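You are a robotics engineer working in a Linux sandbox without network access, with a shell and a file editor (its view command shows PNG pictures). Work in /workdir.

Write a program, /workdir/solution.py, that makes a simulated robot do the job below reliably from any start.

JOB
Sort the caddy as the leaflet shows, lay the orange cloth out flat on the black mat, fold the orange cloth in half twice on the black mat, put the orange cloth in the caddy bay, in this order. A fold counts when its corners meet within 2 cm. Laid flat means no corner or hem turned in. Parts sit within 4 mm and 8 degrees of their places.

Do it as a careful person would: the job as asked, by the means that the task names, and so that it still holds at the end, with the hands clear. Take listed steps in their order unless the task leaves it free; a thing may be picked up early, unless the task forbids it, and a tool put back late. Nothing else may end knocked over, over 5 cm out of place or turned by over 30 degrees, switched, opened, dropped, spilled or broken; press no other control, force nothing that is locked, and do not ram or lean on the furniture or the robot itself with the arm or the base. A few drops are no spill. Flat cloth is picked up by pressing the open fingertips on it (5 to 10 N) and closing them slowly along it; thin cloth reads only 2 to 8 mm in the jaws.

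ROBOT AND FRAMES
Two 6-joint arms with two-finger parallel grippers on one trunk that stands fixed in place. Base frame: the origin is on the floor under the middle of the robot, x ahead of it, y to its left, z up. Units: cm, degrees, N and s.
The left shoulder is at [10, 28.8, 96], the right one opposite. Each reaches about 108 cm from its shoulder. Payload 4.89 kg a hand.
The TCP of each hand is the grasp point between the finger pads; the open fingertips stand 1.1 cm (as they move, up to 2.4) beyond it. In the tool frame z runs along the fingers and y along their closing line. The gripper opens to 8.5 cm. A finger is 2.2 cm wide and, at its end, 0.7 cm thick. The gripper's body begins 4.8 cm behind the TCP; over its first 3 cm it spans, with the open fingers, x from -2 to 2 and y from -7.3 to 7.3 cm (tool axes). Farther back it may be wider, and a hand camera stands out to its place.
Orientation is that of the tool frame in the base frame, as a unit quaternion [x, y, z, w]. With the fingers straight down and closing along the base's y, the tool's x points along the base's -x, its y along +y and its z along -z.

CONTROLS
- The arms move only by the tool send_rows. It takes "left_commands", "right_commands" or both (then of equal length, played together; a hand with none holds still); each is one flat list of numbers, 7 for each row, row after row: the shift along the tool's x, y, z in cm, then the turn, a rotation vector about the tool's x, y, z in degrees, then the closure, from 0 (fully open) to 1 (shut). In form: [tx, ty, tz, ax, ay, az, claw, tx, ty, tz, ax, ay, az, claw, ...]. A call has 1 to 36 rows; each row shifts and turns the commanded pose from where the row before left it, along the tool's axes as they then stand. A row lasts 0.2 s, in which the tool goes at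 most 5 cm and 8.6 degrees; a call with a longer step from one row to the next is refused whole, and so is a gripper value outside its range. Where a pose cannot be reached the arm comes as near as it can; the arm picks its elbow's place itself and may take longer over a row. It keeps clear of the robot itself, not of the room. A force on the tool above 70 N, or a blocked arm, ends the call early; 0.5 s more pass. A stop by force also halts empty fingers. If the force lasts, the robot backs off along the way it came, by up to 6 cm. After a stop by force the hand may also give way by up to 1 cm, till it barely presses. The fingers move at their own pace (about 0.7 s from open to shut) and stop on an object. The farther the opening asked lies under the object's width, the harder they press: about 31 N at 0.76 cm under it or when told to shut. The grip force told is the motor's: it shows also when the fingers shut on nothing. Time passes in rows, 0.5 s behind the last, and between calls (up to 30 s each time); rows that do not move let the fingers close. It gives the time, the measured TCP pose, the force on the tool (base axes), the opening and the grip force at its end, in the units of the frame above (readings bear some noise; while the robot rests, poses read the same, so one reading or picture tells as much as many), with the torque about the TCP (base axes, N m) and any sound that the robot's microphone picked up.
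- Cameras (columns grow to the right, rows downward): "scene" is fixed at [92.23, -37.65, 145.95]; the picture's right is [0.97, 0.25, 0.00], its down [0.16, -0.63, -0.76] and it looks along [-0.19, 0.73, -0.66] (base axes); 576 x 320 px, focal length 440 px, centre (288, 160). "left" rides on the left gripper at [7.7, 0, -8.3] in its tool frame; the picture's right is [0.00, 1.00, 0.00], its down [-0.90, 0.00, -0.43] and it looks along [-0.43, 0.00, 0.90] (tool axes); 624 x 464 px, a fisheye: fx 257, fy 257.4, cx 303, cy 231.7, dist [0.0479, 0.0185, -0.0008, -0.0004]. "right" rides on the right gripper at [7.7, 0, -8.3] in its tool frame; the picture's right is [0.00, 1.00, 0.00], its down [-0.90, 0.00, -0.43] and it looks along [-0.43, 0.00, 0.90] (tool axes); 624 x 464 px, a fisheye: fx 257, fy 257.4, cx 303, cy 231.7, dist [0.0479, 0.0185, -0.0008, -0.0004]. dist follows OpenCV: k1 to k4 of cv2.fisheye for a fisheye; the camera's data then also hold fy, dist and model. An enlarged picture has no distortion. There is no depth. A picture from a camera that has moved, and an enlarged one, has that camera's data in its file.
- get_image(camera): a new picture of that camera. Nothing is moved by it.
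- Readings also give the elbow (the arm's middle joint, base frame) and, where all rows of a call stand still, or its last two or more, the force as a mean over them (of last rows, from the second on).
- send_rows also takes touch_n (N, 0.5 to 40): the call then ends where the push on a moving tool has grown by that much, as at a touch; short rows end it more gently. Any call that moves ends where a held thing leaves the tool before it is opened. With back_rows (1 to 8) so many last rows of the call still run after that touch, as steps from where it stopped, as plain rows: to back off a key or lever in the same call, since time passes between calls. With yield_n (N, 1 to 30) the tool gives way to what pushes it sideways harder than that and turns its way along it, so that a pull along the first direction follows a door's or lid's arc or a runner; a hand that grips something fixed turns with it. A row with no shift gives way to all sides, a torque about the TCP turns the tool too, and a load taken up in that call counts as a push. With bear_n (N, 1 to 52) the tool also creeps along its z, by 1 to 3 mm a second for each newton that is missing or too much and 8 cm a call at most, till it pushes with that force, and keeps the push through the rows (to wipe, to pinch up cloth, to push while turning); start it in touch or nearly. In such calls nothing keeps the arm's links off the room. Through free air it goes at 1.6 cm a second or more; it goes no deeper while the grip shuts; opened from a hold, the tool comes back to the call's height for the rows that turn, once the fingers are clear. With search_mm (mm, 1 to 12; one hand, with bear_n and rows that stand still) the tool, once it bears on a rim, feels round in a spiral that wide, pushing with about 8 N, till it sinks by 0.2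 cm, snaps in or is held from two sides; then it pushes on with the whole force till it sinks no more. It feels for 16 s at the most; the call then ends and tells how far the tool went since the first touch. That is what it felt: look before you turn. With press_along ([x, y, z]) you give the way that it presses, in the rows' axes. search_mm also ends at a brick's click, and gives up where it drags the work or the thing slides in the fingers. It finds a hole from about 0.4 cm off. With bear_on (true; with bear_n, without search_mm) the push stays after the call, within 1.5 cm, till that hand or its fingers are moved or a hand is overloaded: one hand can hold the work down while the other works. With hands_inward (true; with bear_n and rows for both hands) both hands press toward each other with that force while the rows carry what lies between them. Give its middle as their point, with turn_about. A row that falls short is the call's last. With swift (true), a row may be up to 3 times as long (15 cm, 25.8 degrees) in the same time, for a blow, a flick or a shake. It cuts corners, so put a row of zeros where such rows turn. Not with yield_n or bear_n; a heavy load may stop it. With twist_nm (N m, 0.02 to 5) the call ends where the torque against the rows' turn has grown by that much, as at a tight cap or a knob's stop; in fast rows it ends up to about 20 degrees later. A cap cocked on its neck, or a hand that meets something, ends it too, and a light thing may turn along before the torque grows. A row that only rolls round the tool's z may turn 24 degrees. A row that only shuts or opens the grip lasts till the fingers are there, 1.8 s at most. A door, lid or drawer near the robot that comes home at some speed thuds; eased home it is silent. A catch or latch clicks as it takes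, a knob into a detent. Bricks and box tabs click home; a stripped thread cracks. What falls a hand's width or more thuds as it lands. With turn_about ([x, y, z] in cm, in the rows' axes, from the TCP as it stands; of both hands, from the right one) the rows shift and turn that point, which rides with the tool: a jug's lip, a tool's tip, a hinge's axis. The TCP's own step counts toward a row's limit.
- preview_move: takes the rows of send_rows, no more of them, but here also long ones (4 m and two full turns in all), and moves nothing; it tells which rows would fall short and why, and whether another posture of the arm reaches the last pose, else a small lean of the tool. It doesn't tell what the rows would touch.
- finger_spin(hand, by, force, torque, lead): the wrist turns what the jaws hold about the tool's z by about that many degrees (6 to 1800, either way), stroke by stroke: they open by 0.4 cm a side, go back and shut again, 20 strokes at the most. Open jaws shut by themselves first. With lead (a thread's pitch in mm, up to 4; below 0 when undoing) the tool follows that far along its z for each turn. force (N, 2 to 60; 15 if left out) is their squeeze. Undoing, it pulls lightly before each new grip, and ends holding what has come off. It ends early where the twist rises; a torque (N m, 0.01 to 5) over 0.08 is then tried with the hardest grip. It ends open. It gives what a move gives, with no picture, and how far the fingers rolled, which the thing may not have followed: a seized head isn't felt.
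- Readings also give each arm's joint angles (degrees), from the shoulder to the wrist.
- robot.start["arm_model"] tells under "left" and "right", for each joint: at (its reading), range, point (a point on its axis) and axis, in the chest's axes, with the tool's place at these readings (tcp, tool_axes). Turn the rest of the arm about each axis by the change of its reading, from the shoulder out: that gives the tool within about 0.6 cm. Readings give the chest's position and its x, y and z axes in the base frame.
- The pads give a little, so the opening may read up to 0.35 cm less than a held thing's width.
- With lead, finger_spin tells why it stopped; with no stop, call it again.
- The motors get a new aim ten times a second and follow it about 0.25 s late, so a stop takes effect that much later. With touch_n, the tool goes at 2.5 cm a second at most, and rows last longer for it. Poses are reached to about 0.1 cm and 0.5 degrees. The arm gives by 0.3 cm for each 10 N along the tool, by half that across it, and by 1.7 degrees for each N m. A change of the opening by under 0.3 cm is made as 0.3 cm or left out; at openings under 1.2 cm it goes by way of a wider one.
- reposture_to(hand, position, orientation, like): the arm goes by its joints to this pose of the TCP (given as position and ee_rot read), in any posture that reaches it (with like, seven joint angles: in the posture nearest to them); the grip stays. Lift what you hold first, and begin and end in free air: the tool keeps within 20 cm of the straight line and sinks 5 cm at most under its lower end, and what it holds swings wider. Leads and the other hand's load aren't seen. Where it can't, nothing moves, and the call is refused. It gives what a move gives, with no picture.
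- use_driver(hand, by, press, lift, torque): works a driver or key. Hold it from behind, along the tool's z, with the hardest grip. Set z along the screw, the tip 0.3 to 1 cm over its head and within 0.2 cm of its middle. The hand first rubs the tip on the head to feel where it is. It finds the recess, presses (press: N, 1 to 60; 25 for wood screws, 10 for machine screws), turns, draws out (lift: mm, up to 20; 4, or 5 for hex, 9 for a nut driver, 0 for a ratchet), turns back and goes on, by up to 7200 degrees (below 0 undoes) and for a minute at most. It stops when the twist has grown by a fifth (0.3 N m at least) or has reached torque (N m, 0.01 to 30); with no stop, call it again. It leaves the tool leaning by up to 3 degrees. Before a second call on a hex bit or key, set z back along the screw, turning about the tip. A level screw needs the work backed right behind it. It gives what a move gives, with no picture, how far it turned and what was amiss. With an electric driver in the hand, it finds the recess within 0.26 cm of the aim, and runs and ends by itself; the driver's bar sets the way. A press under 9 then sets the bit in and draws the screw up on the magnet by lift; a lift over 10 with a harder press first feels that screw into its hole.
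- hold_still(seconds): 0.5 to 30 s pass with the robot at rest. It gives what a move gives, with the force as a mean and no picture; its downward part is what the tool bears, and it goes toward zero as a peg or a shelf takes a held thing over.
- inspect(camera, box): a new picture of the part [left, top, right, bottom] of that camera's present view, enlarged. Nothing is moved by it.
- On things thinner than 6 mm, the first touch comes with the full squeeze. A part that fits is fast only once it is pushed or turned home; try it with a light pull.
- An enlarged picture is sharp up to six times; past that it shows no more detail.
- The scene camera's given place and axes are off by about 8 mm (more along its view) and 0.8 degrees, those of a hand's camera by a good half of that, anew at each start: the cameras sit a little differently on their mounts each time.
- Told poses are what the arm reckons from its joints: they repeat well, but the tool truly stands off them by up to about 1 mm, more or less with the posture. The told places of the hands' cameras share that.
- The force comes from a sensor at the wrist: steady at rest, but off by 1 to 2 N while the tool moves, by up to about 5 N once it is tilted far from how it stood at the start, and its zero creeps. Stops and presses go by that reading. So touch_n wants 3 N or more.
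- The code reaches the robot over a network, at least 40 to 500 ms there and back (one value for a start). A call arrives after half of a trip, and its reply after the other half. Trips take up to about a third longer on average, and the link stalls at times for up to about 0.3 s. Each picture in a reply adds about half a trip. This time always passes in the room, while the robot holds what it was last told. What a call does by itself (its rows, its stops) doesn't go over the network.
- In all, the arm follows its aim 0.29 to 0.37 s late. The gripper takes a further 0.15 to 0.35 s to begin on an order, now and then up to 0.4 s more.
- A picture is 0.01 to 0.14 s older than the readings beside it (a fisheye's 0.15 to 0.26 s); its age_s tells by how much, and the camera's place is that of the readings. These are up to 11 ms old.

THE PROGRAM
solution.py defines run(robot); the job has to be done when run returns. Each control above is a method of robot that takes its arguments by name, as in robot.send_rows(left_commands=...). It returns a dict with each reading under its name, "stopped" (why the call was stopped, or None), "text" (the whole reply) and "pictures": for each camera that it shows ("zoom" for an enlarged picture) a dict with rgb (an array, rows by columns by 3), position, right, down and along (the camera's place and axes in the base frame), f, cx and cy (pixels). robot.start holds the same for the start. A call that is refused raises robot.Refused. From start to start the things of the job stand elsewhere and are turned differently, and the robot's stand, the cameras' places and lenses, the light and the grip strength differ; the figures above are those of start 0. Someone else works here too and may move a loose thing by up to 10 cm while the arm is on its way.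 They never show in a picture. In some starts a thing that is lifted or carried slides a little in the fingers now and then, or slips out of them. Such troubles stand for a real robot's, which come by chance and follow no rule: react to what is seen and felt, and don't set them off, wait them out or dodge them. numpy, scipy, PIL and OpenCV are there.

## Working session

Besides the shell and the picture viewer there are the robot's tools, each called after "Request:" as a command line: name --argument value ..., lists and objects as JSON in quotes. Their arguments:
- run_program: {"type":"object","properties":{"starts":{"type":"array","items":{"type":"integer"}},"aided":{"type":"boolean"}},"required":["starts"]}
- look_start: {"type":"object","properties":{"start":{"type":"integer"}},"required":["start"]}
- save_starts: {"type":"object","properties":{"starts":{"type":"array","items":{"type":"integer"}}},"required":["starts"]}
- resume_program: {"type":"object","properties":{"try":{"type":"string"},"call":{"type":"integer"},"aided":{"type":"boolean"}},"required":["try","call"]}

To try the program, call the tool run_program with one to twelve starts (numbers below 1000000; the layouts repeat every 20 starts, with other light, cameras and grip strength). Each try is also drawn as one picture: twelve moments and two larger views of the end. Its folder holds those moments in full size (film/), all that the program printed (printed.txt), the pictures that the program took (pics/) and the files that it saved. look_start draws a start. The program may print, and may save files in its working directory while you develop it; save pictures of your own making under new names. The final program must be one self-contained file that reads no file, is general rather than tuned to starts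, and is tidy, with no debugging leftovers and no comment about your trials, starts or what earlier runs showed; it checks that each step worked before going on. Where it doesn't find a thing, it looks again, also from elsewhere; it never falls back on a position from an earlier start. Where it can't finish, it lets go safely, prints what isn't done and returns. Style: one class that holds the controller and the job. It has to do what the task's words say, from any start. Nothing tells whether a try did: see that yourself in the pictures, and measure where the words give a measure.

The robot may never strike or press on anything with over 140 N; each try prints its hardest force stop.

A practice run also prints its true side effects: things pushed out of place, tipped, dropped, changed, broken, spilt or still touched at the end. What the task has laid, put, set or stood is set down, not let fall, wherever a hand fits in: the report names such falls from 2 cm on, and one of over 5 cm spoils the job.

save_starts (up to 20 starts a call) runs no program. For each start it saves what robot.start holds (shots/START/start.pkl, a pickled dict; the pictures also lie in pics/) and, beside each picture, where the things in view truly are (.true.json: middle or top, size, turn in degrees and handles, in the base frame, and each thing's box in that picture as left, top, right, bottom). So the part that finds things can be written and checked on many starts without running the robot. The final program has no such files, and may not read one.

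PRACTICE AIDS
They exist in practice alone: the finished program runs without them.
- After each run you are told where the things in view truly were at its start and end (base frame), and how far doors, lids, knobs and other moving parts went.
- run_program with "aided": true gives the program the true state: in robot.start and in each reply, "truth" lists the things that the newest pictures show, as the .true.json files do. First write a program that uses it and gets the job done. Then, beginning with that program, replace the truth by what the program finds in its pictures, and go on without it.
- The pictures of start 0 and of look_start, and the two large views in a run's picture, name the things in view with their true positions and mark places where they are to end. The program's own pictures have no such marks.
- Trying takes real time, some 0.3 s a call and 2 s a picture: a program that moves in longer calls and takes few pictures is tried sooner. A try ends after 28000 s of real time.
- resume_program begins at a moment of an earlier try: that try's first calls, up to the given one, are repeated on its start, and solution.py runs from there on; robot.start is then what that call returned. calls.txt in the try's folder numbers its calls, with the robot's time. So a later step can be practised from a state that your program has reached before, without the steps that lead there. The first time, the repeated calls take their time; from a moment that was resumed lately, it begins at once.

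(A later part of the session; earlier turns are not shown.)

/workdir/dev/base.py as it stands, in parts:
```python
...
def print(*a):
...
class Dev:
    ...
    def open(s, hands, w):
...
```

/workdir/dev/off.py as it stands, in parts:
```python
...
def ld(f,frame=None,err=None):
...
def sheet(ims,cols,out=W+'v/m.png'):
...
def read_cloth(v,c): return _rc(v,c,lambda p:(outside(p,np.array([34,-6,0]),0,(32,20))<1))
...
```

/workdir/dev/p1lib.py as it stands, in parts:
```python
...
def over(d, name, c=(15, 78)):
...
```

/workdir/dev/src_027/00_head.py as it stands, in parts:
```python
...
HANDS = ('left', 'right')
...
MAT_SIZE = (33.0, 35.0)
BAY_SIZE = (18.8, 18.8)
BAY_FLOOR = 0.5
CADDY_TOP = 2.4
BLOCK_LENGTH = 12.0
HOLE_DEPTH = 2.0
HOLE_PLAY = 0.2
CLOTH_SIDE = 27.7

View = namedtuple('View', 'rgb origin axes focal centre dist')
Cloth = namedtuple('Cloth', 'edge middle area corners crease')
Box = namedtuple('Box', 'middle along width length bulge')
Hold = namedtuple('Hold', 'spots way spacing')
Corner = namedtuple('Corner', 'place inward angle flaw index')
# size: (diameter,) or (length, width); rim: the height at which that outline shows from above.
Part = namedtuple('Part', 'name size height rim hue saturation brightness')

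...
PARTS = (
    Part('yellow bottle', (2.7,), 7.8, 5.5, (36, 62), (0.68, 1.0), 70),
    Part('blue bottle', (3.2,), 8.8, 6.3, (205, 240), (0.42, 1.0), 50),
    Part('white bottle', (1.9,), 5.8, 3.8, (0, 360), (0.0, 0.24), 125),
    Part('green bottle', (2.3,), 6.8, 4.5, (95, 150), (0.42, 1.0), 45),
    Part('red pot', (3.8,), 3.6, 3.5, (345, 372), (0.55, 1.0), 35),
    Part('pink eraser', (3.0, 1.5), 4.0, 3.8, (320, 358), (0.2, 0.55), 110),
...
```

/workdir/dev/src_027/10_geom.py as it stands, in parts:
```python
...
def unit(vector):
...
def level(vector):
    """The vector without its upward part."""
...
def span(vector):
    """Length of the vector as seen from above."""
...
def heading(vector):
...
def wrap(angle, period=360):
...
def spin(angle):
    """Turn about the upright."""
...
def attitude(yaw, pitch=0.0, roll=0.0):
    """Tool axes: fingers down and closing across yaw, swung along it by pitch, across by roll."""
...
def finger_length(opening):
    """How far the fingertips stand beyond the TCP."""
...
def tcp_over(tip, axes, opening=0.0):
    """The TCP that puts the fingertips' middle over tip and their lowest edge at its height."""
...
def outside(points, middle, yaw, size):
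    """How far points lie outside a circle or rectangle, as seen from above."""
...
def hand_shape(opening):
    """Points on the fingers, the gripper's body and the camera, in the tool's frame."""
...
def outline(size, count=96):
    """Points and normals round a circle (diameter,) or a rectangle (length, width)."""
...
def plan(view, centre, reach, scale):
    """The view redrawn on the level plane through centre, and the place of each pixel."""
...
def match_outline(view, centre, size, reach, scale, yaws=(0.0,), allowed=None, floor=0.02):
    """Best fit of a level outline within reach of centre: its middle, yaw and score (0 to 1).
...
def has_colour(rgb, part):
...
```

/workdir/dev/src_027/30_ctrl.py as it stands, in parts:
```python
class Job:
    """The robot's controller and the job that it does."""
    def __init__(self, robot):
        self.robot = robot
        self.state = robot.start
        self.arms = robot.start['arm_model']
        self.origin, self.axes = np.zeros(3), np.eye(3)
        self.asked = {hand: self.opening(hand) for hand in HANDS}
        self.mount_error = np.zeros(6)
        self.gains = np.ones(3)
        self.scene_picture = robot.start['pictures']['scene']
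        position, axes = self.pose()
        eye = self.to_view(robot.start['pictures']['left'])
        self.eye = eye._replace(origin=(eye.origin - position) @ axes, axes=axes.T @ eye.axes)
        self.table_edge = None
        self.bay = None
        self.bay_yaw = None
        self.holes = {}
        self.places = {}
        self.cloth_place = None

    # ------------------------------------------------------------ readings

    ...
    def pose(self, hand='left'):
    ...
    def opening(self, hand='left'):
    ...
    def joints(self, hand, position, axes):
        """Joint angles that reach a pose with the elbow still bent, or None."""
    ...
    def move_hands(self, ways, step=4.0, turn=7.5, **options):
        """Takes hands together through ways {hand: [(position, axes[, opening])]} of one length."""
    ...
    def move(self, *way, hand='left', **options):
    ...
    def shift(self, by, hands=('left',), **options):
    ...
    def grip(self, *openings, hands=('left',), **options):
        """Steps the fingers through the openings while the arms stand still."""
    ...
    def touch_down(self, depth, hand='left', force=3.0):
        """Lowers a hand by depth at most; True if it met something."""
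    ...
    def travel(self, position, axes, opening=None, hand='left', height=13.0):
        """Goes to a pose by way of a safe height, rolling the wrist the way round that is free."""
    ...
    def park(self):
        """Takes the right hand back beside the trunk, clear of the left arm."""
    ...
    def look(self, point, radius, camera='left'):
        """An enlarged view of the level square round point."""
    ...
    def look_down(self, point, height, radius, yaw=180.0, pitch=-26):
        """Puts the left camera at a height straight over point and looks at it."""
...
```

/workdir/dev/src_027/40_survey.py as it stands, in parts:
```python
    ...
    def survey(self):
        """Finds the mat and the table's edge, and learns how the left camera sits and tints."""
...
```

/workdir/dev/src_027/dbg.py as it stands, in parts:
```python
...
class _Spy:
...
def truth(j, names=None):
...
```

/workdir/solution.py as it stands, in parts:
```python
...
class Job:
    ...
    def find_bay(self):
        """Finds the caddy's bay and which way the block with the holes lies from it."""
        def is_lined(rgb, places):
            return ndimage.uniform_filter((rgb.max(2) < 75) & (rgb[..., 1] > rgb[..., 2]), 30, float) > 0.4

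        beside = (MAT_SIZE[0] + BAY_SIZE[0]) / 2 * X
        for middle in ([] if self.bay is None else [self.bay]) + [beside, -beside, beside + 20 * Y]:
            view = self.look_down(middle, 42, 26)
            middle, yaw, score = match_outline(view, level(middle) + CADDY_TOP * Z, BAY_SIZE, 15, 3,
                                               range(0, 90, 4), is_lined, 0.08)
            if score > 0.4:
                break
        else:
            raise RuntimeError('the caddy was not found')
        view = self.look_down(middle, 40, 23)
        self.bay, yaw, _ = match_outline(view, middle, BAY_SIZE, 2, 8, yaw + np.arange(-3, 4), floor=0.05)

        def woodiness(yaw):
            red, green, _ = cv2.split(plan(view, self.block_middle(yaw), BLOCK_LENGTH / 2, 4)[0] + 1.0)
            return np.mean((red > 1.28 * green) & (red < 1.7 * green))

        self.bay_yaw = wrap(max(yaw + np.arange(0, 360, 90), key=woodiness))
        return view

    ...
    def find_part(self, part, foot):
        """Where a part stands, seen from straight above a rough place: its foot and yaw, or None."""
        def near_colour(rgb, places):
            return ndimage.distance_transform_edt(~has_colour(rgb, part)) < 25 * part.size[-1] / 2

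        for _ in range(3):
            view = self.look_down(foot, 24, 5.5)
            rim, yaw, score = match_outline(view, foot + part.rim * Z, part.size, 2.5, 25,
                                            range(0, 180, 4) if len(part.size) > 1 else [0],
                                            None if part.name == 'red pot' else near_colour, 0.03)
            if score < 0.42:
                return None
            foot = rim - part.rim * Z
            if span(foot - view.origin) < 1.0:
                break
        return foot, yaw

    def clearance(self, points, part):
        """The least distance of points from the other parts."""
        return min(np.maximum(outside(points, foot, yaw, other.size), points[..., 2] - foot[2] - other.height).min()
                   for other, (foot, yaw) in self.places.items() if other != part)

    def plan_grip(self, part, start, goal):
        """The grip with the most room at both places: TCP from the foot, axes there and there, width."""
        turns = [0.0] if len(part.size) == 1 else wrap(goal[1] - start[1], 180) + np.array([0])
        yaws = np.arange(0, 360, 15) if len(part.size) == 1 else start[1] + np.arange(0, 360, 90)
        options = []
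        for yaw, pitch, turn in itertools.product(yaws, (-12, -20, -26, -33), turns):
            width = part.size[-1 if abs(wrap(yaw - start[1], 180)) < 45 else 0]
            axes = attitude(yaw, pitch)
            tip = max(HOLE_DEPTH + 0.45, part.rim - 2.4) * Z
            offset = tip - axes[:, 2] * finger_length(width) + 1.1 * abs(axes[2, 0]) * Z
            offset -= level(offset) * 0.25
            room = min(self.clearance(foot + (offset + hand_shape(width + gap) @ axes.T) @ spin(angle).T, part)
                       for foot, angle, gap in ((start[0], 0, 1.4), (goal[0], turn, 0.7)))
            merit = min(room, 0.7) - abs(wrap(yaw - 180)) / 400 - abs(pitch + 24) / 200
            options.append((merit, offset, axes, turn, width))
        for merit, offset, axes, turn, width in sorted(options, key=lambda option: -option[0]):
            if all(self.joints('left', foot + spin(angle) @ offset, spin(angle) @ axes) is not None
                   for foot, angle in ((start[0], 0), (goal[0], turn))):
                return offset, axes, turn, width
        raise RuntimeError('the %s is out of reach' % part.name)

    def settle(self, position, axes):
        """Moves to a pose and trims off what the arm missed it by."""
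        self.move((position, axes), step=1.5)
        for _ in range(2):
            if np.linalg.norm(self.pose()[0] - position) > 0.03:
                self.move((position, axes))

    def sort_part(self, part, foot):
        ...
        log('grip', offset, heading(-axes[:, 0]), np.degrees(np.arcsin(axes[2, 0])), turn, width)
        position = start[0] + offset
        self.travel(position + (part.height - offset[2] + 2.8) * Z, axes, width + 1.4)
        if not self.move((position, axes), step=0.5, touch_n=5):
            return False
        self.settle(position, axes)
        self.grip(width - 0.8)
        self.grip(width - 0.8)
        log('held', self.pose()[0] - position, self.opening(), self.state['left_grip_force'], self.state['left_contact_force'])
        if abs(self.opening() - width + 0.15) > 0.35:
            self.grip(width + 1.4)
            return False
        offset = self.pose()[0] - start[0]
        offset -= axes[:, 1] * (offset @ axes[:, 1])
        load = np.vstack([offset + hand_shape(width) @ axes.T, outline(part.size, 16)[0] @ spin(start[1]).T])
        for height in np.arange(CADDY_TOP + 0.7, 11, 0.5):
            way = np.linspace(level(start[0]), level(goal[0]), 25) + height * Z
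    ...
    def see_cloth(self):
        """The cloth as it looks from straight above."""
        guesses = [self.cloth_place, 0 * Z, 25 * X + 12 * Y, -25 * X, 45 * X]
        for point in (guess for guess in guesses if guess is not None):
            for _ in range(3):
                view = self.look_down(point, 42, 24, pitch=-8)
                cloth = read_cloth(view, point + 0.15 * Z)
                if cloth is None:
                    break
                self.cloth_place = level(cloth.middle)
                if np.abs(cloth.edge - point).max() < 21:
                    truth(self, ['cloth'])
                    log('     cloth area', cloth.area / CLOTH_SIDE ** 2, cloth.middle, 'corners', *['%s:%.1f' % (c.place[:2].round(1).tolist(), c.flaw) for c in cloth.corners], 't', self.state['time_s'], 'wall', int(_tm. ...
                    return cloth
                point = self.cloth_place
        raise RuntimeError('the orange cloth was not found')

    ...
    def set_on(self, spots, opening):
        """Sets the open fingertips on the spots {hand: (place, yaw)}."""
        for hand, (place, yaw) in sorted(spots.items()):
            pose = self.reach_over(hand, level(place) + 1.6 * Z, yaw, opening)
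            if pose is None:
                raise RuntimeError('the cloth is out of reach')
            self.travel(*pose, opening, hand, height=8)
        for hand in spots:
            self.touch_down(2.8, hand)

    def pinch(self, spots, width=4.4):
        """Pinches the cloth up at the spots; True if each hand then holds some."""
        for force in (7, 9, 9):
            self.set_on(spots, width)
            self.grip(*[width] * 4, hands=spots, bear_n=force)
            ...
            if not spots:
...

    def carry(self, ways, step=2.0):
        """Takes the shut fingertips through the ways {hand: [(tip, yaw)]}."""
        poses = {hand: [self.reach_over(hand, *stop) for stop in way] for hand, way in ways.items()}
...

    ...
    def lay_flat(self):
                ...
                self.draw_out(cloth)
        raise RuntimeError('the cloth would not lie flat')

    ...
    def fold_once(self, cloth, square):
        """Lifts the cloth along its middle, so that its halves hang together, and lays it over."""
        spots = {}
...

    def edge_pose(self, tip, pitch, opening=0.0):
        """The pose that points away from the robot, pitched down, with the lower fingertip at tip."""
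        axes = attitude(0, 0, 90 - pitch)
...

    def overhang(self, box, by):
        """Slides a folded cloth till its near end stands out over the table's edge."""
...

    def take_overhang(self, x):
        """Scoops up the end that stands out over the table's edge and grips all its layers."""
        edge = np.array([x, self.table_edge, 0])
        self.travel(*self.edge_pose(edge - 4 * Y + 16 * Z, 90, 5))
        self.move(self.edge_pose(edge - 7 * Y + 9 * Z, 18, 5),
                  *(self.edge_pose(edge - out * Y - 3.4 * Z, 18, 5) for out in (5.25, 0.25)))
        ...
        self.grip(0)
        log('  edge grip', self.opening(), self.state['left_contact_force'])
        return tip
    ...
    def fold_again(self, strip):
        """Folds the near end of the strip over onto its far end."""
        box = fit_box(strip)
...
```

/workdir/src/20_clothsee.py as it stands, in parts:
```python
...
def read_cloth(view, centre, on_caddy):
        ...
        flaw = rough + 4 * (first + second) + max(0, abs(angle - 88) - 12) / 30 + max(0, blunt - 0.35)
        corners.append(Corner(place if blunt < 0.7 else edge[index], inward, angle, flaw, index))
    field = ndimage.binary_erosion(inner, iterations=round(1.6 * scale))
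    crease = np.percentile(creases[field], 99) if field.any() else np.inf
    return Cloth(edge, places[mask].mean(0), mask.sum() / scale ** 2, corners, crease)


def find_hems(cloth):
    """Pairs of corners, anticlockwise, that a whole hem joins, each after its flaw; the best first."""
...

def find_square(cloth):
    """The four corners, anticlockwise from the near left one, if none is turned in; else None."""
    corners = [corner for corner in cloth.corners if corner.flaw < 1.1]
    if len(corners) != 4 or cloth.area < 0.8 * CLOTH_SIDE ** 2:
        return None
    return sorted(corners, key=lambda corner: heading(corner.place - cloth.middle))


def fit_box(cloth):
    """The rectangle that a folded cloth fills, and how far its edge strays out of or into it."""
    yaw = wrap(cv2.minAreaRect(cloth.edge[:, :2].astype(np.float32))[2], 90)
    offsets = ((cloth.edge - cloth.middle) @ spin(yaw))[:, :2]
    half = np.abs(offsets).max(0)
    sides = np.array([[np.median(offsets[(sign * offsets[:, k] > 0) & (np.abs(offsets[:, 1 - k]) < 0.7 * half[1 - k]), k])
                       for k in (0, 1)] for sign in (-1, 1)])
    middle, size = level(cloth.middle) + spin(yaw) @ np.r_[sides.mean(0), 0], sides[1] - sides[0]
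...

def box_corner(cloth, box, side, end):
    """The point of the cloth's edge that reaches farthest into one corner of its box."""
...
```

View /workdir/v/m.png

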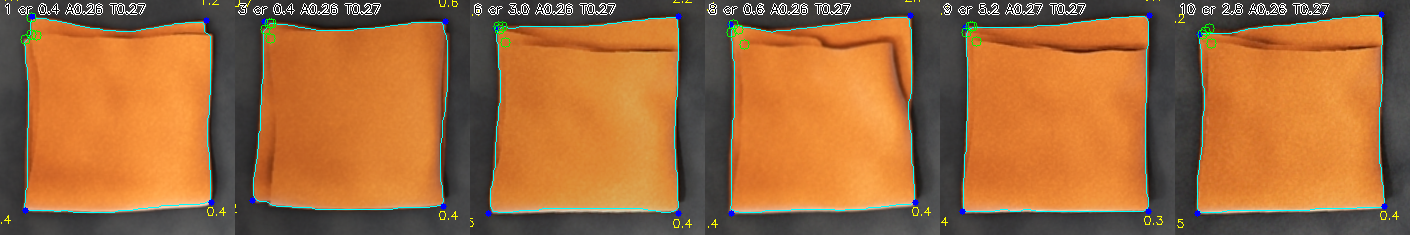

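```bash
cd /workdir; python3 - <<'EOF'
p='/workdir/src/00_head.py'; s=open(p).read()
s=s.replace("""CLOTH_SIDE = 27.7
""","""CADDY_WALL = 0.7
TABLE_TOP = -0.2
CLOTH_SIDE = 27.7

# A corner of the cloth is pressed this far inside its tip, and the cloth trails this far behind.
PRESS_INSET = 1.8
TRAIL = 24.0
# Where the pressed spots go: a long sweep onto the mat, the far ends of the room for smoothing,
# and their places when the cloth lies square on the mat with its near hem in the right arm's reach.
SWEEP = np.array([[14, 11, 0], [-2, 11, 0], [-11, 7, 0], [-14, -2, 0], [-12.6, -13.6, 0]])
STATIONS = np.array([[-22, -16.3, 0], [9, -16.3, 0], [11.5, 16.5, 0], [-22, 16.5, 0]])
SQUARE = np.array([[-12.6, -13.8, 0], [12.6, -13.8, 0], [12.6, 11.4, 0], [-12.6, 11.4, 0]])
""")
s=s.replace("""Cloth = namedtuple('Cloth', 'edge middle area corners crease')""","""Cloth = namedtuple('Cloth', 'edge middle area corners')""")
s=s.replace("""Hold = namedtuple('Hold', 'spots way spacing')
""","")
s=s.replace("'place inward angle flaw index'","'place inward flaw'")
s=s.replace("""# size: (diameter,) or (length, width); rim: the height at which that outline shows from above.
Part = namedtuple('Part', 'name size height rim hue saturation brightness')""","""# size: (diameter,) or (length, width); rim: the height at which that outline shows from above;
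# hue: None for a part that shows only its grey lid from there.
Part = namedtuple('Part', 'name size height rim hue saturation brightness')""")
s=s.replace("(345, 372), (0.55, 1.0), 35)","None, None, None)")
open(p,'w').write(s)

p='/workdir/src/20_clothsee.py'; s=open(p).read()
a=s.index('def find_hems'); b=s.index('def fit_box')
s=s[:a]+'''def find_square(cloth):
    """The corners, anticlockwise from the near left one, if the cloth lies flat; else None."""
    corners = sorted((corner for corner in cloth.corners if corner.flaw < 1.1),
                     key=lambda corner: heading(corner.place - cloth.middle))
    if len(corners) != 4 or cloth.area < 0.96 * CLOTH_SIDE ** 2:
        return None
    places = np.array([corner.place for corner in corners])
    return corners if span(places - np.roll(places, 1, 0)).min() > CLOTH_SIDE - 1.0 else None


def press_spot(corner):
    return level(corner.place + PRESS_INSET * corner.inward)


'''+s[b:]
s=s.replace("""inward, angle, flaw, index))
    field = ndimage.binary_erosion(inner, iterations=round(1.6 * scale))
    crease = np.percentile(creases[field], 99) if field.any() else np.inf
    return Cloth(edge, places[mask].mean(0), mask.sum() / scale ** 2, corners, crease)""","""inward, flaw))
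    return Cloth(edge, places[mask].mean(0), mask.sum() / scale ** 2, corners)""")
s=s.replace('''def box_corner(''','''def is_folded(cloth, length):
    """Whether the cloth is a neat rectangle, half a side wide and of this length."""
    box = fit_box(cloth)
    return abs(box.width - CLOTH_SIDE / 2) < 1.1 and abs(box.length - length) < 1.2 and box.bulge < 2.0


def box_corner(''')
open(p,'w').write(s)

p='/workdir/dev/off.py'; s=open(p).read()
import re
s=re.sub(r"        for h in find_hems.*\n","",s)
open(p,'w').write(s)

p='/workdir/src/30_ctrl.py'; s=open(p).read()
s=s.replace("""        self.cloth_place = None
""","""        self.cloth_place = None
        self.undone = ['sort the caddy', 'lay the cloth flat', 'fold the cloth twice', 'put the cloth in the bay']
""")
open(p,'w').write(s)
EOF
cat > src/50_sort.py <<'EOF'

    # ------------------------------------------------------------ caddy

    def find_bay(self):
        """Finds the caddy's bay and which way the block with the holes lies from it."""
        def is_lined(rgb, places):
            return ndimage.uniform_filter((rgb.max(2) < 75) & (rgb[..., 1] > rgb[..., 2]), 30, float) > 0.4

        def woodiness(yaw):
            red, green, _ = cv2.split(plan(view, self.block_middle(yaw), BLOCK_LENGTH / 2, 4)[0] + 1.0)
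            return np.mean((red > 1.28 * green) & (red < 1.7 * green))

        beside = (MAT_SIZE[0] + BAY_SIZE[0]) / 2 * X
        for middle in (beside, beside + 12 * (X - Y), beside + 12 * (X + Y), -beside):
            view = self.look_down(middle, 42, 26)
            middle, yaw, score = match_outline(view, middle + CADDY_TOP * Z, BAY_SIZE, 15, 3,
                                               range(0, 90, 4), is_lined, 0.08)
            if score > 0.4:
                break
        else:
            raise RuntimeError('the caddy was not found')
        view = self.look_down(middle, 40, 24)
        self.bay, yaw, _ = match_outline(view, middle, BAY_SIZE, 2, 8, yaw + np.arange(-3, 4), floor=0.05)
        self.bay_yaw = wrap(max(yaw + np.arange(0, 360, 90), key=woodiness))
        self.holes = {}
        return view

    def view_caddy(self):
        """A view of the whole caddy, which is sought anew if it is not where it was."""
        if self.bay is not None:
            view = self.look_down(self.bay, 40, 24)
            middle, _, score = match_outline(view, self.bay, BAY_SIZE, 1, 8, [self.bay_yaw], floor=0.05)
            log('bay again', middle - self.bay, score)
            if score > 0.4 and span(middle - self.bay) < 0.3:
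                return view
        return self.find_bay()

    def block_middle(self, yaw):
        return level(self.bay) + spin(yaw) @ X * (BAY_SIZE[0] + BLOCK_LENGTH) / 2 + CADDY_TOP * Z

    def off_bay(self, points):
        return outside(points, self.bay, self.bay_yaw, BAY_SIZE)

    def off_caddy(self, points):
        block = outside(points, self.block_middle(self.bay_yaw), self.bay_yaw, (BLOCK_LENGTH, BAY_SIZE[1]))
        return np.minimum(self.off_bay(points), block) - CADDY_WALL

    def find_hole(self, part):
        """The middle of the floor of the hole that fits a part, and its yaw, or None."""
        block = self.block_middle(self.bay_yaw)

        def in_block(rgb, places):
            return outside(places, block, self.bay_yaw, (BLOCK_LENGTH - 2, BAY_SIZE[1] - 2)) < 0

        if part not in self.holes:
            view = self.look_down(block, 34, 11)
            for other in PARTS[PARTS.index(part):]:
                self.holes[other] = match_outline(view, block, np.add(other.size, HOLE_PLAY), 11, 20,
                                                  self.bay_yaw + np.array([0, 90]), in_block)[:2]
        middle, yaw = self.holes.pop(part)
        view = self.look_down(middle, 24, 4.5)
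        middle, _, score = match_outline(view, middle, np.add(part.size, HOLE_PLAY), 1.2, 30, [yaw], floor=0.03)
        log('hole', middle, score)
        if score < 0.55:
            return None
        self.holes[part] = middle, yaw
        return middle - HOLE_DEPTH * Z, yaw

    # ------------------------------------------------------------ finding the parts

    def foot_at(self, point):
        """The place under point on which a part would stand."""
        if self.off_bay(point) < 0:
            height = BAY_FLOOR
        elif self.off_caddy(point) < 0:
            height = CADDY_TOP
        else:
            height = 0 if outside(point, 0, 0, MAT_SIZE) < 0 else TABLE_TOP
        return level(point) + height * Z

    def spot_part(self, view, part):
        """Rough places where a part may stand, in the bay or round it; the likeliest first."""
        def is_lid(rgb, places):
            grey = (np.ptp(rgb, axis=2) < 0.15 * rgb.max(2)) & (rgb.max(2) < 150)
            return ndimage.uniform_filter(grey, 25, float) > 0.8

        floor = level(self.bay) + BAY_FLOOR * Z
        if part.hue is None:
            rim, _, score = match_outline(view, floor + part.rim * Z, part.size, 24, 10, allowed=is_lid, floor=0.03)
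            return [self.foot_at(rim)] if score > 0.35 else []
        rgb, places = plan(view, floor + 0.7 * part.rim * Z, 24, 8)
        labels, _ = ndimage.label(ndimage.binary_opening(has_colour(rgb, part)))
        sizes = np.bincount(labels.ravel())
        patches = [(places[labels == label].mean(0), sizes[label])
                   for label in np.flatnonzero((sizes >= 25) & (sizes < 2500))]
        patches.sort(key=lambda patch: (self.off_bay(patch[0]) > 0.5, -patch[1]))
        return [self.foot_at(place) for place, _ in patches if self.off_bay(place) < 13][:4]

    def find_part(self, part, foot):
        """Where a part stands, seen from straight above a rough place: its foot and yaw, or None."""
        def near_colour(rgb, places):
            return ndimage.distance_transform_edt(~has_colour(rgb, part)) < 25 * part.size[-1] / 2

        for _ in range(3):
            view = self.look_down(foot, 24, 5.5)
            rim, yaw, score = match_outline(view, foot + part.rim * Z, part.size, 2.5, 25,
                                            range(0, 180, 4) if len(part.size) > 1 else [0],
                                            near_colour if part.hue else None, 0.03)
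            log('part', rim, yaw, score)
            if score < 0.42:
                return None
            foot = rim - part.rim * Z
            if span(foot - view.origin) < 1.0:
                break
        return foot, yaw

    def is_seated(self, part):
        """Whether a part is seen standing in its hole."""
        if part not in self.holes:
            return False
        middle, yaw = self.holes[part]
        seen = self.find_part(part, middle - HOLE_DEPTH * Z)
        if seen is None or span(seen[0] - middle) > 0.35:
            return False
        log('seated', seen[0] - middle)
        self.places[part] = seen
        return len(part.size) == 1 or abs(wrap(seen[1] - yaw, 180)) < 8

    # ------------------------------------------------------------ sorting

    def clearance(self, points, part):
        """The least distance of points from the other parts."""
        gaps = [np.maximum(outside(points, foot, yaw, other.size), points[..., 2] - foot[2] - other.height).min()
                for other, (foot, yaw) in self.places.items() if other != part]
        return min(gaps, default=np.inf)

    def plan_grip(self, part, start, goal):
        """The grip with the most room at both places: the TCP from the foot, axes, turn and width."""
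        is_round = len(part.size) == 1
        turn = 0.0 if is_round else wrap(goal[1] - start[1], 180)
        yaws = np.arange(0, 360, 15) if is_round else start[1] + np.arange(0, 360, 90)
        options = []
        for yaw, pitch in itertools.product(yaws, (-12, -20, -26, -33)):
            width = part.size[-1 if abs(wrap(yaw - start[1], 180)) < 45 else 0]
            axes = attitude(yaw, pitch)
            tip = max(HOLE_DEPTH + 0.45, part.rim - 2.4) * Z
            offset = tip - axes[:, 2] * finger_length(width) + 1.1 * abs(axes[2, 0]) * Z
            offset -= level(offset) * 0.25
            room = min(self.clearance(foot + (offset + hand_shape(width + gap) @ axes.T) @ spin(angle).T, part)
                       for foot, angle, gap in ((start[0], 0, 1.4), (goal[0], turn, 0.7)))
            merit = min(room, 0.7) - abs(wrap(yaw - 180)) / 400 - abs(pitch + 24) / 200
            options.append((merit, offset, axes, width))
        for merit, offset, axes, width in sorted(options, key=lambda option: -option[0]):
            if all(self.joints('left', foot + spin(angle) @ offset, spin(angle) @ axes) is not None
                   for foot, angle in ((start[0], 0), (goal[0], turn))):
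                log('grip', merit, offset, heading(-axes[:, 0]), np.degrees(np.arcsin(axes[2, 0])), turn, width)
                return offset, axes, turn, width
        raise RuntimeError('the %s is out of reach' % part.name)

    def settle(self, position, axes):
        """Moves to a pose and trims off what the arm missed it by."""
        self.move((position, axes), step=1.5)
        for _ in range(2):
            if np.linalg.norm(self.pose()[0] - position) > 0.03:
                self.move((position, axes))

    def holds(self, width):
        return abs(self.opening() - width + 0.15) < 0.35

    def seat(self, end, axes, width):
        """Lowers the held part into its hole, feeling round if it meets the rim; True once it is in."""
        ahead, above = unit(level(axes[:, 0])), HOLE_DEPTH + 1.1
        for along, across in ((0, 0), (0.15, 0), (-0.15, 0), (0.3, 0), (-0.3, 0), (0, 0.12), (0, -0.12),
                              (0.45, 0), (-0.45, 0)):
            aim = end + along * ahead + across * axes[:, 1]
            self.settle(aim + above * Z, axes)
            if not self.holds(width):
                break
            self.move((aim - 0.5 * Z, axes), step=0.2, touch_n=4)
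            height = self.pose()[0][2] - end[2]
            log('down', along, across, height, self.state['left_contact_force'])
            if height < 1.1:
                return True
            above = max(height, HOLE_DEPTH) + 0.4
            self.shift((above - height) * Z, step=0.5)
        return False

    def move_part(self, part, start, goal):
        """Takes a part from start to its hole; one that will not go in is put back."""
        offset, axes, turn, width = self.plan_grip(part, start, goal)
        position, rise = start[0] + offset, (part.height - offset[2] + 2.8) * Z
        self.travel(position + rise, axes, width + 1.4, height=max(13, position[2] + rise[2]))
        if self.move((position, axes), step=0.5, touch_n=5):
            self.settle(position, axes)
            self.grip(width - 0.8)
            self.grip(0)
            log('held', self.pose()[0] - position, self.opening(), self.state['left_grip_force'])
        if self.holds(width):
            offset = self.pose()[0] - start[0]
            offset -= axes[:, 1] * (offset @ axes[:, 1])
            load = np.vstack([offset + hand_shape(width) @ axes.T, outline(part.size, 16)[0] @ spin(start[1]).T])
            for height in np.arange(CADDY_TOP + 1.1, 11, 0.5):
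                way = np.linspace(level(start[0]), level(goal[0]), 25) + height * Z
                if self.clearance(way[:, None] + load, part) > 0.5:
                    break
            turned, end = spin(turn) @ axes, goal[0] + spin(turn) @ offset
            route = (way[0] + offset, axes), (end + (height - goal[0][2]) * Z, turned)
            self.move(*route, step=2)
            log('carried', height, self.opening(), self.state['left_contact_force'])
            if self.holds(width) and not self.seat(end, turned, width) and self.holds(width):
                log('put back')
                self.move(*route[::-1], step=2)
                self.move((position - 0.3 * Z, axes), step=0.3, touch_n=4)
        self.grip(max(width + 0.7, self.opening()))
        self.shift(rise, step=1.5)

    def sort_part(self, part):
        """Puts a part into its hole and sees that it is there, in several tries if need be."""
        for attempt in range(5):
            view = self.view_caddy()
            for other in PARTS[PARTS.index(part) + 1:]:
                for foot in self.spot_part(view, other)[:1]:
                    self.places[other] = foot, self.bay_yaw
            feet = self.spot_part(view, part)
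            if attempt:
                feet += self.spot_part(self.look_down(self.bay + 9 * spin(100 * attempt) @ X, 40, 30), part)
            log(part.name, np.array(feet))
            goal = self.find_hole(part)
            start = next(filter(None, (self.find_part(part, foot) for foot in feet)), None) if goal else None
            if start:
                self.move_part(part, start, goal)
            if self.is_seated(part):
                return
        raise RuntimeError('the %s could not be put into its hole' % part.name)
EOF
cat > src/60_cloth.py <<'EOF'

    # ------------------------------------------------------------ handling cloth

    def see_cloth(self):
        """The cloth as it looks from straight above."""
        def on_caddy(places):
            return self.off_caddy(places) < 1

        guesses = [self.cloth_place, level(self.bay) + 18 * Y, 0 * Z, -25 * X, level(self.bay), 50 * X + 10 * Y]
        for point in (guess for guess in guesses if guess is not None):
            for _ in range(3):
                view = self.look_down(point, 42, 25, pitch=-8)
                cloth = read_cloth(view, self.foot_at(point)[2] * Z + point + 0.15 * Z, on_caddy)
                if cloth is None:
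                    break
                self.cloth_place = level(cloth.middle)
                if np.abs(level(cloth.edge) - point).max() < 22:
                    truth(self, ['cloth'])
                    log('     cloth area', cloth.area / CLOTH_SIDE ** 2, cloth.middle, 'corners', *['%s:%.1f' % (c.place[:2].round(1).tolist(), c.flaw) for c in cloth.corners], 't', self.state['time_s'], 'wall', int(_tm.time()) % 10000)
                    return cloth
                point = self.cloth_place
        raise RuntimeError('the orange cloth was not found')

    def reach_over(self, hand, tip, yaw, opening=0.0):
        """The most upright pose, swung along yaw, that has the fingertips at tip."""
        for pitch in range(0, 41, 4) if hand == 'right' else (0, 10, -10, 20, -20):
            axes = attitude(yaw, pitch)
            position = tcp_over(tip, axes, opening)
            if self.joints(hand, position, axes) is not None:
                return position, axes
        raise RuntimeError('the cloth is out of reach')

    def set_on(self, spots, opening):
        """Sets the fingertips on the spots {hand: (place, yaw)}."""
        for hand, (place, yaw) in sorted(spots.items()):
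            self.travel(*self.reach_over(hand, self.foot_at(place) + 1.8 * Z, yaw, opening), opening, hand, height=10)
        for hand in spots:
            self.touch_down(3, hand)

    def pinch(self, spots, width=4.4):
        """Pinches the cloth up at the spots; True if each hand then holds some."""
        for force in (7, 9):
            self.set_on(spots, width)
            self.grip(*[width] * 4, hands=spots, bear_n=force)
            self.grip(*np.arange(width - 0.7, 1.5, -0.7), 0, 0, hands=spots, bear_n=force)
            self.grip(0, hands=spots)
            self.shift(0.8 * Z, spots, step=0.4)
            self.grip(0, hands=spots)
            log('  pinch', *[(h, self.pose(h)[0].round(1).tolist(), int(np.degrees(np.arccos(-self.pose(h)[1][2, 2]))), self.opening(h)) for h in spots])
            spots = {hand: spot for hand, spot in spots.items() if self.opening(hand) < 0.12}
            if not spots:
                return True
        return False

    def carry(self, ways, step=2.0):
        """Takes the shut fingertips through the ways {hand: [(tip, yaw)]}."""
        return self.move_hands({hand: [self.reach_over(hand, *stop) for stop in way] for hand, way in ways.items()},
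                               step=step)

    def let_go(self, hands, opening):
        self.grip(opening, hands=hands)
        self.shift(5 * Z, hands, step=1.5)
        if 'right' in hands:
            self.park()

    def slide(self, spot, yaw, way, opening=0.0, force=4):
        """Presses on a spot of the cloth and slides it through the way [(place, turn)]."""
        self.set_on({'left': (spot, yaw)}, opening)
        self.grip(*[opening] * 3, bear_n=force)
        position, axes = self.pose()
        self.move(*((position + level(place - spot), spin(turn) @ axes) for place, turn in way),
                  step=1.3, turn=5, bear_n=force)
        self.shift(5 * Z, step=1.5)

    # ------------------------------------------------------------ laying the cloth out

    def drag(self, corner, places):
        """Draws the cloth by a corner through the places; what trails behind is pulled smooth."""
        spot = press_spot(corner)
        tail, turn, way = spot + TRAIL * corner.inward, 0.0, []
        for start, end in zip([spot, *places], places):
            for point in np.linspace(start, end, 12):
                tail = point + TRAIL * unit(tail - point)
            turn += wrap(heading(tail - end) - heading(corner.inward) - turn)
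            way.append((end, turn))
        self.slide(spot, wrap(heading(corner.inward) + turn / 2 - 90, 180) + 90 - turn / 2, way)
        self.cloth_place = end + (CLOTH_SIDE / np.sqrt(2) - PRESS_INSET) * unit(tail - end)

    def shake_out(self, cloth, bearing):
        """Lifts the cloth by a bit of its edge till it hangs free, and lays it trailing on the mat."""
        index = (cloth.edge @ spin(bearing) @ X).argmax() + 14
        ahead, point, behind = cloth.edge.take(index + np.array([8, 0, -8]), 0, mode='wrap')
        inward = np.cross(Z, unit(ahead - behind))
        tip, yaw = level(point + inward), wrap(heading(inward) - 90, 180) + 90
        if self.pinch({'left': (tip, yaw)}):
            self.carry({'left': [(tip + 15 * Z, yaw), (tip / 2 + 36 * Z, yaw), (10 * X + 4 * Y + 36 * Z, 45)]})
            self.carry({'left': [(np.array(stop), 45) for stop in ((10, 6, 30), (-4, 2, 17), (-22, -8, 1))]})
            self.cloth_place = -9 * X - 3 * Y
        self.let_go(['left'], 3.5)

    def smooth(self, cloth, pulls):
        """Pulls the corner that promises most; pulls counts those made toward each station."""
        def merit(corner, station):
            stroke = STATIONS[station] - press_spot(corner)
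            outward = -stroke @ corner.inward
            facing = -corner.inward @ unit(STATIONS[station] - STATIONS.mean(0))
            if facing < 0.5 or outward < max(2, 0.3 * span(stroke)):
                return -np.inf
            return min(outward, 12) - 2.5 * corner.flaw - 4 * pulls[station]

        options = [option for option in itertools.product(cloth.corners, range(4)) if merit(*option) > -np.inf]
        if not options:
            return False
        corner, station = max(options, key=lambda option: merit(*option))
        log('pull', station, corner.place, merit(corner, station))
        self.drag(corner, STATIONS[[station]])
        pulls[station] += 1
        return True

    def lay_flat(self, cloth):
        """Works on the cloth till it lies flat and square on the mat; returns it and its corners."""
        pulls, best, stalled = np.zeros(4), 0, 0
        for attempt in range(40):
            square = find_square(cloth)
            stalled = 0 if square or cloth.area > 1.03 * best else stalled + 1
            best = max(best, cloth.area)
            leading = [corner for corner in cloth.corners if corner.inward @ unit(cloth.middle) > 0.3]
            if square:
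                strokes = [place - press_spot(corner) for corner, place in zip(square, SQUARE)]
                log('square', span(np.array(strokes)), outside(cloth.edge, 0, 0, MAT_SIZE).max())
                if span(strokes).max() < 2.6 and outside(cloth.edge, 0, 0, MAT_SIZE).max() < -0.2:
                    return cloth, square
                index = np.argmax([span(stroke) - stroke @ corner.inward for corner, stroke in zip(square, strokes)])
                log('centre', index)
                self.drag(square[index], SQUARE[[index]])
            elif cloth.middle[0] > MAT_SIZE[0] / 2 and self.off_caddy(cloth.edge).min() > 0 and leading and stalled < 3:
                corner = min(leading, key=lambda corner: corner.flaw + span(corner.place) / 10)
                log('sweep', corner.place)
                self.drag(corner, SWEEP[SWEEP[:, 0] < corner.place[0] - 3])
            elif self.off_caddy(cloth.middle) < 0 or stalled > 5 or not self.smooth(cloth, pulls):
                log('shake out')
                self.shake_out(cloth, 225 + 100 * attempt)
                best = 0
            cloth = self.see_cloth()
        raise RuntimeError('the cloth would not lie flat')

    # ------------------------------------------------------------ folding

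    def fold_once(self, cloth, square):
        """Lifts the cloth along its middle, so that its halves hang together, and lays it over."""
        spots = {}
        for hand, (a, b) in (('right', square[:2]), ('left', square[2:])):
            middle, inward = (a.place + b.place) / 2, np.cross(Z, unit(b.place - a.place))
            nearest = cloth.edge[span(cloth.edge - middle).argmin()]
            spots[hand] = (level(middle + ((nearest - middle) @ inward + 1.6) * inward),
                           wrap(heading(inward) - 90, 180) + 90)
        if self.pinch(spots):
            across = np.cross(unit(spots['left'][0] - spots['right'][0]), Z)
            for stops in (((0, 15), (-6, 17), (-14, 14.5)), ((-6, 10.3), (0, 6.5), (5, 3), (9, 0.6))):
                self.carry({hand: [(place + side * across + height * Z, yaw) for side, height in stops]
                            for hand, (place, yaw) in spots.items()}, step=1.7)
                log('  fold 1', self.opening('right'), self.opening('left'))
        self.let_go(HANDS, 3)

    def edge_pose(self, tip, pitch, opening=0.0, yaw=0.0):
        """The pose that points away from the robot, pitched down, with the lower fingertip at tip."""
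        axes = attitude(yaw, 0, 90 - pitch)
        return tip + axes[:, 1] * opening / 2 - axes[:, 2] * finger_length(opening), axes, opening

    def overhang(self, box, by):
        """Slides the folded cloth till its near end stands out over the table's edge.

        Returns the cloth as it then lies, or None if that did not work.
        """
        inset = min(box.length / 2 + 1, 11)
        spot = box.middle + (inset - box.length / 2) * box.along
        goal = np.array([np.clip(spot[0], -6, 6), self.table_edge - by + inset, 0])
        self.slide(spot, heading(box.along) - 90, [(goal, 90 - heading(box.along))], 7, force=5)
        self.cloth_place = goal + (box.length / 2 - inset) * Y
        cloth = self.see_cloth()
        moved = fit_box(cloth)
        out = self.table_edge - (moved.middle + (moved.length / 2 - box.length) * moved.along)[1]
        log('overhang', out, *moved)
        return cloth if abs(out - by) < 1 and abs(moved.length - box.length) < 1.5 and moved.along[1] > 0.98 else None

    def take_overhang(self, x):
        """Scoops up the end that stands out over the table's edge and grips all its layers.

        Returns where the fingertips then are, or None if they are empty.
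        """
        edge = np.array([x, self.table_edge, 0])
        self.travel(*self.edge_pose(edge - 4 * Y + 16 * Z, 90, 5))
        self.move(self.edge_pose(edge - 7 * Y + 9 * Z, 18, 5),
                  *(self.edge_pose(edge - out * Y - 3.4 * Z, 18, 5) for out in (5.25, 0.25)))
        tip = edge - 0.55 * Y
        self.move(self.edge_pose(tip, 18, 5), step=1)
        self.move(*(self.edge_pose(tip, 18, opening) for opening in (4, 3, 2, 0)))
        self.grip(0)
        log('  edge grip', self.opening(), self.state['left_contact_force'])
        if self.opening() > 0.12:
            return tip
        self.release_edge(tip, 18, 3)
        return None

    def release_edge(self, tip, pitch, opening, yaw=0.0):
        """Opens the fingers and draws them back off the cloth's end."""
        position, axes, _ = self.edge_pose(tip, pitch, opening, yaw)
        if pitch > 90:
            position = self.pose()[0] + 0.3 * Z
        self.move((position, axes, opening))
        self.grip(opening)
        position = position - 5 * axes[:, 2]
        self.move((position, axes), (position + 10 * Z, axes), step=1.5)

    def fold_again(self, strip):
        """Folds the near end of the strip over onto its far end."""
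        box = fit_box(strip)
        ends = np.array([[(box_corner(strip, box, side, end) - box.middle) @ box.along for end in (-1, 1)]
                         for side in (-1, 1)])
        length, skew = ends[0, 1] - ends[0, 0], ends[1].sum() - ends[0].sum()
        log('strip', *box, ends)
        strip = self.overhang(box, 2.2)
        if strip is None:
            return
        box = fit_box(strip)
        near = level(box_corner(strip, box, -1, 1)) - length * box.along
        tip = self.take_overhang(near[0] + 5.5)
        if tip is None:
            return
        stroke = (length - 2 * (tip - near) @ box.along - 0.6 + np.clip(skew / 3, -0.5, 0.5)) * box.along
        arc = ((0.08, 4.1, 35), (0.25, 8.1, 60), (0.5, 9.6, 85), (0.75, 7.1, 110), (0.92, 3.9, 125), (1, 1.7, 135))
        self.move(*(self.edge_pose(tip + share * stroke + height * Z, pitch) for share, height, pitch in arc),
                  step=1.5)
        log('  fold 2', self.opening())
        self.release_edge(tip + stroke, 135, 2)
        self.cloth_place = box.middle + length / 4 * box.along

    def stow(self, packet):
        """Lifts the folded cloth by its last crease and lays it into the bay."""
        self.view_caddy()
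        length = fit_box(packet).length
        packet = self.overhang(fit_box(packet), 2.6)
        if packet is None:
            return
        box = fit_box(packet)
        tip = self.take_overhang(box.middle[0])
        if tip is None:
            return
        hanging = (box.middle - tip) @ box.along + box.length / 2
        yaw = wrap(self.bay_yaw, 90)
        along, floor = spin(yaw) @ Y, level(self.bay) + BAY_FLOOR * Z
        height = hanging + CADDY_TOP + 2
        lift = ((0, 3.8, 30), (3.5, 9.8, 55), (9.5, height - 0.7, 80), (12, height, 90))
        self.move(*(self.edge_pose(tip + ahead * Y + up * Z, pitch) for ahead, up, pitch in lift), step=1.5)
        far = floor + (length / 2 - 0.2) * along
        self.move(self.edge_pose(level(far) + height * Z, 90, yaw=yaw), step=1.5)
        log('  over bay', self.opening(), hanging)
        self.look(self.bay, 16, 'scene')
        arc = ((90, 0.8, 90), (75, 0.1, 88), (55, 0, 80), (35, 0, 72), (18, 0, 65), (6, 0, 60))
        for slope, slack, pitch in arc:
            tip = far + (hanging + slack) * (np.sin(np.radians(slope)) * Z - np.cos(np.radians(slope)) * along)
            self.move(self.edge_pose(tip, pitch, yaw=yaw), step=1.2)
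        self.look(self.bay, 16, 'scene')
        self.release_edge(tip, pitch, 3, yaw)
        self.cloth_place = level(self.bay)

    # ------------------------------------------------------------ the job

    def sort_caddy(self):
        for part in PARTS:
            self.sort_part(part)
            truth(self)

    def fold_and_stow(self):
        """Takes the cloth from the state that it is seen in to the next, till it lies in the bay."""
        folds = 0
        for _ in range(16):
            cloth = self.see_cloth()
            log('state', folds, *fit_box(cloth))
            if folds == 2 and is_folded(cloth, CLOTH_SIDE / 2):
                self.undone = self.undone[-1:]
                if self.off_bay(cloth.edge).max() < 0:
                    return
                if self.off_caddy(cloth.edge).min() > 0:
                    self.stow(cloth)
                    continue
            if folds and is_folded(cloth, CLOTH_SIDE):
                self.fold_again(cloth)
                folds = 2
            else:
                self.fold_once(*self.lay_flat(cloth))
                folds = 1
        raise RuntimeError('the cloth could not be folded and stowed')
EOF
cat > /tmp/run1.py <<'EOF'


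def run(robot):
    spy = _Spy(robot); j = Job(spy); spy.job = j
    try:
        j.survey(); log('frame', j.origin, heading(j.axes[:, 0]), 'edge', j.table_edge, j.mount_error, j.gains, 't', j.state['time_s'])
        j.sort_caddy()
        j.fold_and_stow()
        log('DONE')
    except Exception:
        log(_tb.format_exc()[-400:])
EOF
sh mk.sh /tmp/run1.py; cat > /tmp/t12.py <<'EOF'
exec(open('/workdir/dev/off.py').read())
log=lambda *a:None
for d in sorted(glob.glob('/workdir/runs/024_*'))[:10]:
    f=d+'/p010.pkl'; D=pickle.load(open(f,'rb')); v=ld(f); v=v._replace(rgb=np.clip(v.rgb*D['gains'],0,255).astype(np.uint8))
    j=Job.__new__(Job); j.bay=np.array([28,-6,2.4]); j.bay_yaw=0
    t=time.time(); print(d[-7:],[np.array(j.spot_part(v,p))[:,:2].round(0).astype(int).tolist() for p in PARTS],round(time.time()-t,1))
EOF
python3 /tmp/t12.py
```

```text
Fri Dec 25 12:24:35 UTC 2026Traceback (most recent call last):
  File "/tmp/t12.py", line 4, in <module>
    f=d+'/p010.pkl'; D=pickle.load(open(f,'rb')); v=ld(f); v=v._replace(rgb=np.clip(v.rgb*D['gains'],0,255).astype(np.uint8))
                                                                                          ~^^^^^^^^^
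KeyError: 'gains'
```

```bash
cd /workdir; head -14 runs/024_start0/log.txt | cut -c1-150; sed -i "s/D\['gains'\]/(lambda t:t.mean()\/t)(plan(v,np.array([12.,0,0]),3,2)[0].mean((0,1)))/; s/p010.pkl/p010.pkl/" /tmp/t12.py; python3 /tmp/t12.py
```

```text
  #2 pic p001 scene
  #5 pic p002 left
  #8 pic p003 left
  #11 pic p004 left
  #14 pic p005 left
  #17 pic p006 left
  #20 pic p007 left
  #23 pic p008 left
frame [66.55, 44.55, 74.21] -44.94 edge -19.92 [-0.37, 0.27, 0.59, -0.18, -0.37, 0.19] [0.98, 1.02, 1.0] t 38.1
  #26 pic p009 left
  #29 pic p010 left
bay [27.92, -6.05, 2.4] -0.02
yellow bottle [30.98, -0.76, 0.5]
blue bottle [24.58, -0.77, 0.5]
_start0 [[[31, -1]], [[25, -1]], [[34, -6], [26, -25]], [[22, -6]], [[25, -12]], [[28, -6]], [[31, -12]]] 0.5
_start1 [[[31, -1]], [[25, -1]], [[34, -6], [15, 13], [15, -25], [26, -25]], [[22, -6]], [[25, -12]], [[28, -6]], [[31, -12]]] 0.5
_start2 [[[31, -1]], [[25, -1]], [[34, -6], [16, -25], [16, 13], [19, -26]], [[22, -6]], [[25, -12]], [[28, -6]], [[31, -12]]] 0.5
_start3 [[[31, -1]], [[25, -1]], [[34, -6], [17, 12], [17, -25]], [[22, -6]], [[25, -12]], [[28, -6]], [[31, -12]]] 0.5
_start4 [[[31, -1]], [[25, -1]], [[34, -6], [27, -6]], [[22, -6]], [[25, -12]], [[28, -6]], [[31, -12]]] 0.4
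_start5 [[[31, -1]], [[25, -1]], [[34, -6], [17, 12], [17, -24], [26, -25]], [[22, -6]], [[25, -12]], [[28, -6]], [[31, -12]]] 0.5
_start6 [[[31, -1]], [[25, -1]], [[34, -6], [18, -17], [26, -25]], [[22, -6]], [[25, -12]], [[28, -6]], [[31, -12]]] 0.5
_start7 [[[31, -1]], [[25, -1]], [[34, -6]], [[22, -6]], [[25, -12]], [[28, -6]], [[31, -12]]] 0.5
_start8 [[[31, -1]], [[25, -1]], [[34, -6], [16, 14], [16, -26]], [[22, -6]], [[25, -12]], [[28, -6]], [[31, -12]]] 0.5
_start9 [[[31, -1]], [[25, -1]], [[34, -6], [26, -25]], [[22, -6]], [[25, -12]], [[28, -6]], [[31, -12]]] 0.5
```

```bash
cd /workdir; cat > /tmp/t12.py <<'EOF'
exec(open('/workdir/dev/off.py').read())
import re
ims=[]
for d in sorted(glob.glob('/workdir/runs/024_*'))[:10]:
    L=open(d+'/log.txt').read().split('\n')
    g=np.array(eval(re.search(r'(\[[^\[]*\]) t ',[l for l in L if l.startswith('frame')][0]).group(1)))
    i=[k for k,l in enumerate(L) if l.startswith('red pot hole')][0]
    pics=[re.search(r'p\d+',l).group(0) for l in L[i-2:i+12] if 'pic p' in l]
    out=[]
    for p in (pics[0],pics[1],pics[3]):
        v=ld(d+'/'+p+'.pkl'); v=v._replace(rgb=np.clip(v.rgb*g,0,255).astype(np.uint8))
        rgb,pl=plan(v,level(v.origin)+4*Z,3,25); c=rgb[50:100,50:100]
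        out.append((int(np.percentile(c.max(2),95)), round(float(np.percentile(np.ptp(c,axis=2)/c.max(2),90)),2),round(float(np.percentile(np.ptp(c,axis=2)/c.max(2),20)),2)))
        ims.append(rgb[::2,::2])
    print(d[-7:],out)
sheet(ims,15)
EOF
python3 /tmp/t12.py
```

```text
_start0 [(42, 0.49, 0.35), (76, 0.12, 0.09), (47, 0.2, 0.17)]
_start1 [(48, 0.45, 0.33), (72, 0.12, 0.08), (47, 0.16, 0.13)]
_start2 [(49, 0.46, 0.33), (85, 0.12, 0.08), (46, 0.2, 0.17)]
_start3 [(41, 0.49, 0.35), (72, 0.15, 0.08), (45, 0.17, 0.14)]
_start4 [(37, 0.5, 0.36), (63, 0.14, 0.1), (38, 0.2, 0.15)]
_start5 [(50, 0.44, 0.33), (78, 0.12, 0.08), (51, 0.18, 0.15)]
_start6 [(45, 0.52, 0.38), (75, 0.16, 0.11), (47, 0.21, 0.17)]
_start7 [(38, 0.5, 0.36), (77, 0.1, 0.06), (44, 0.16, 0.12)]Traceback (most recent call last):
  File "/tmp/t12.py", line 10, in <module>
    for p in (pics[0],pics[1],pics[3]):
                              ~~~~^^^
IndexError: list index out of range
```

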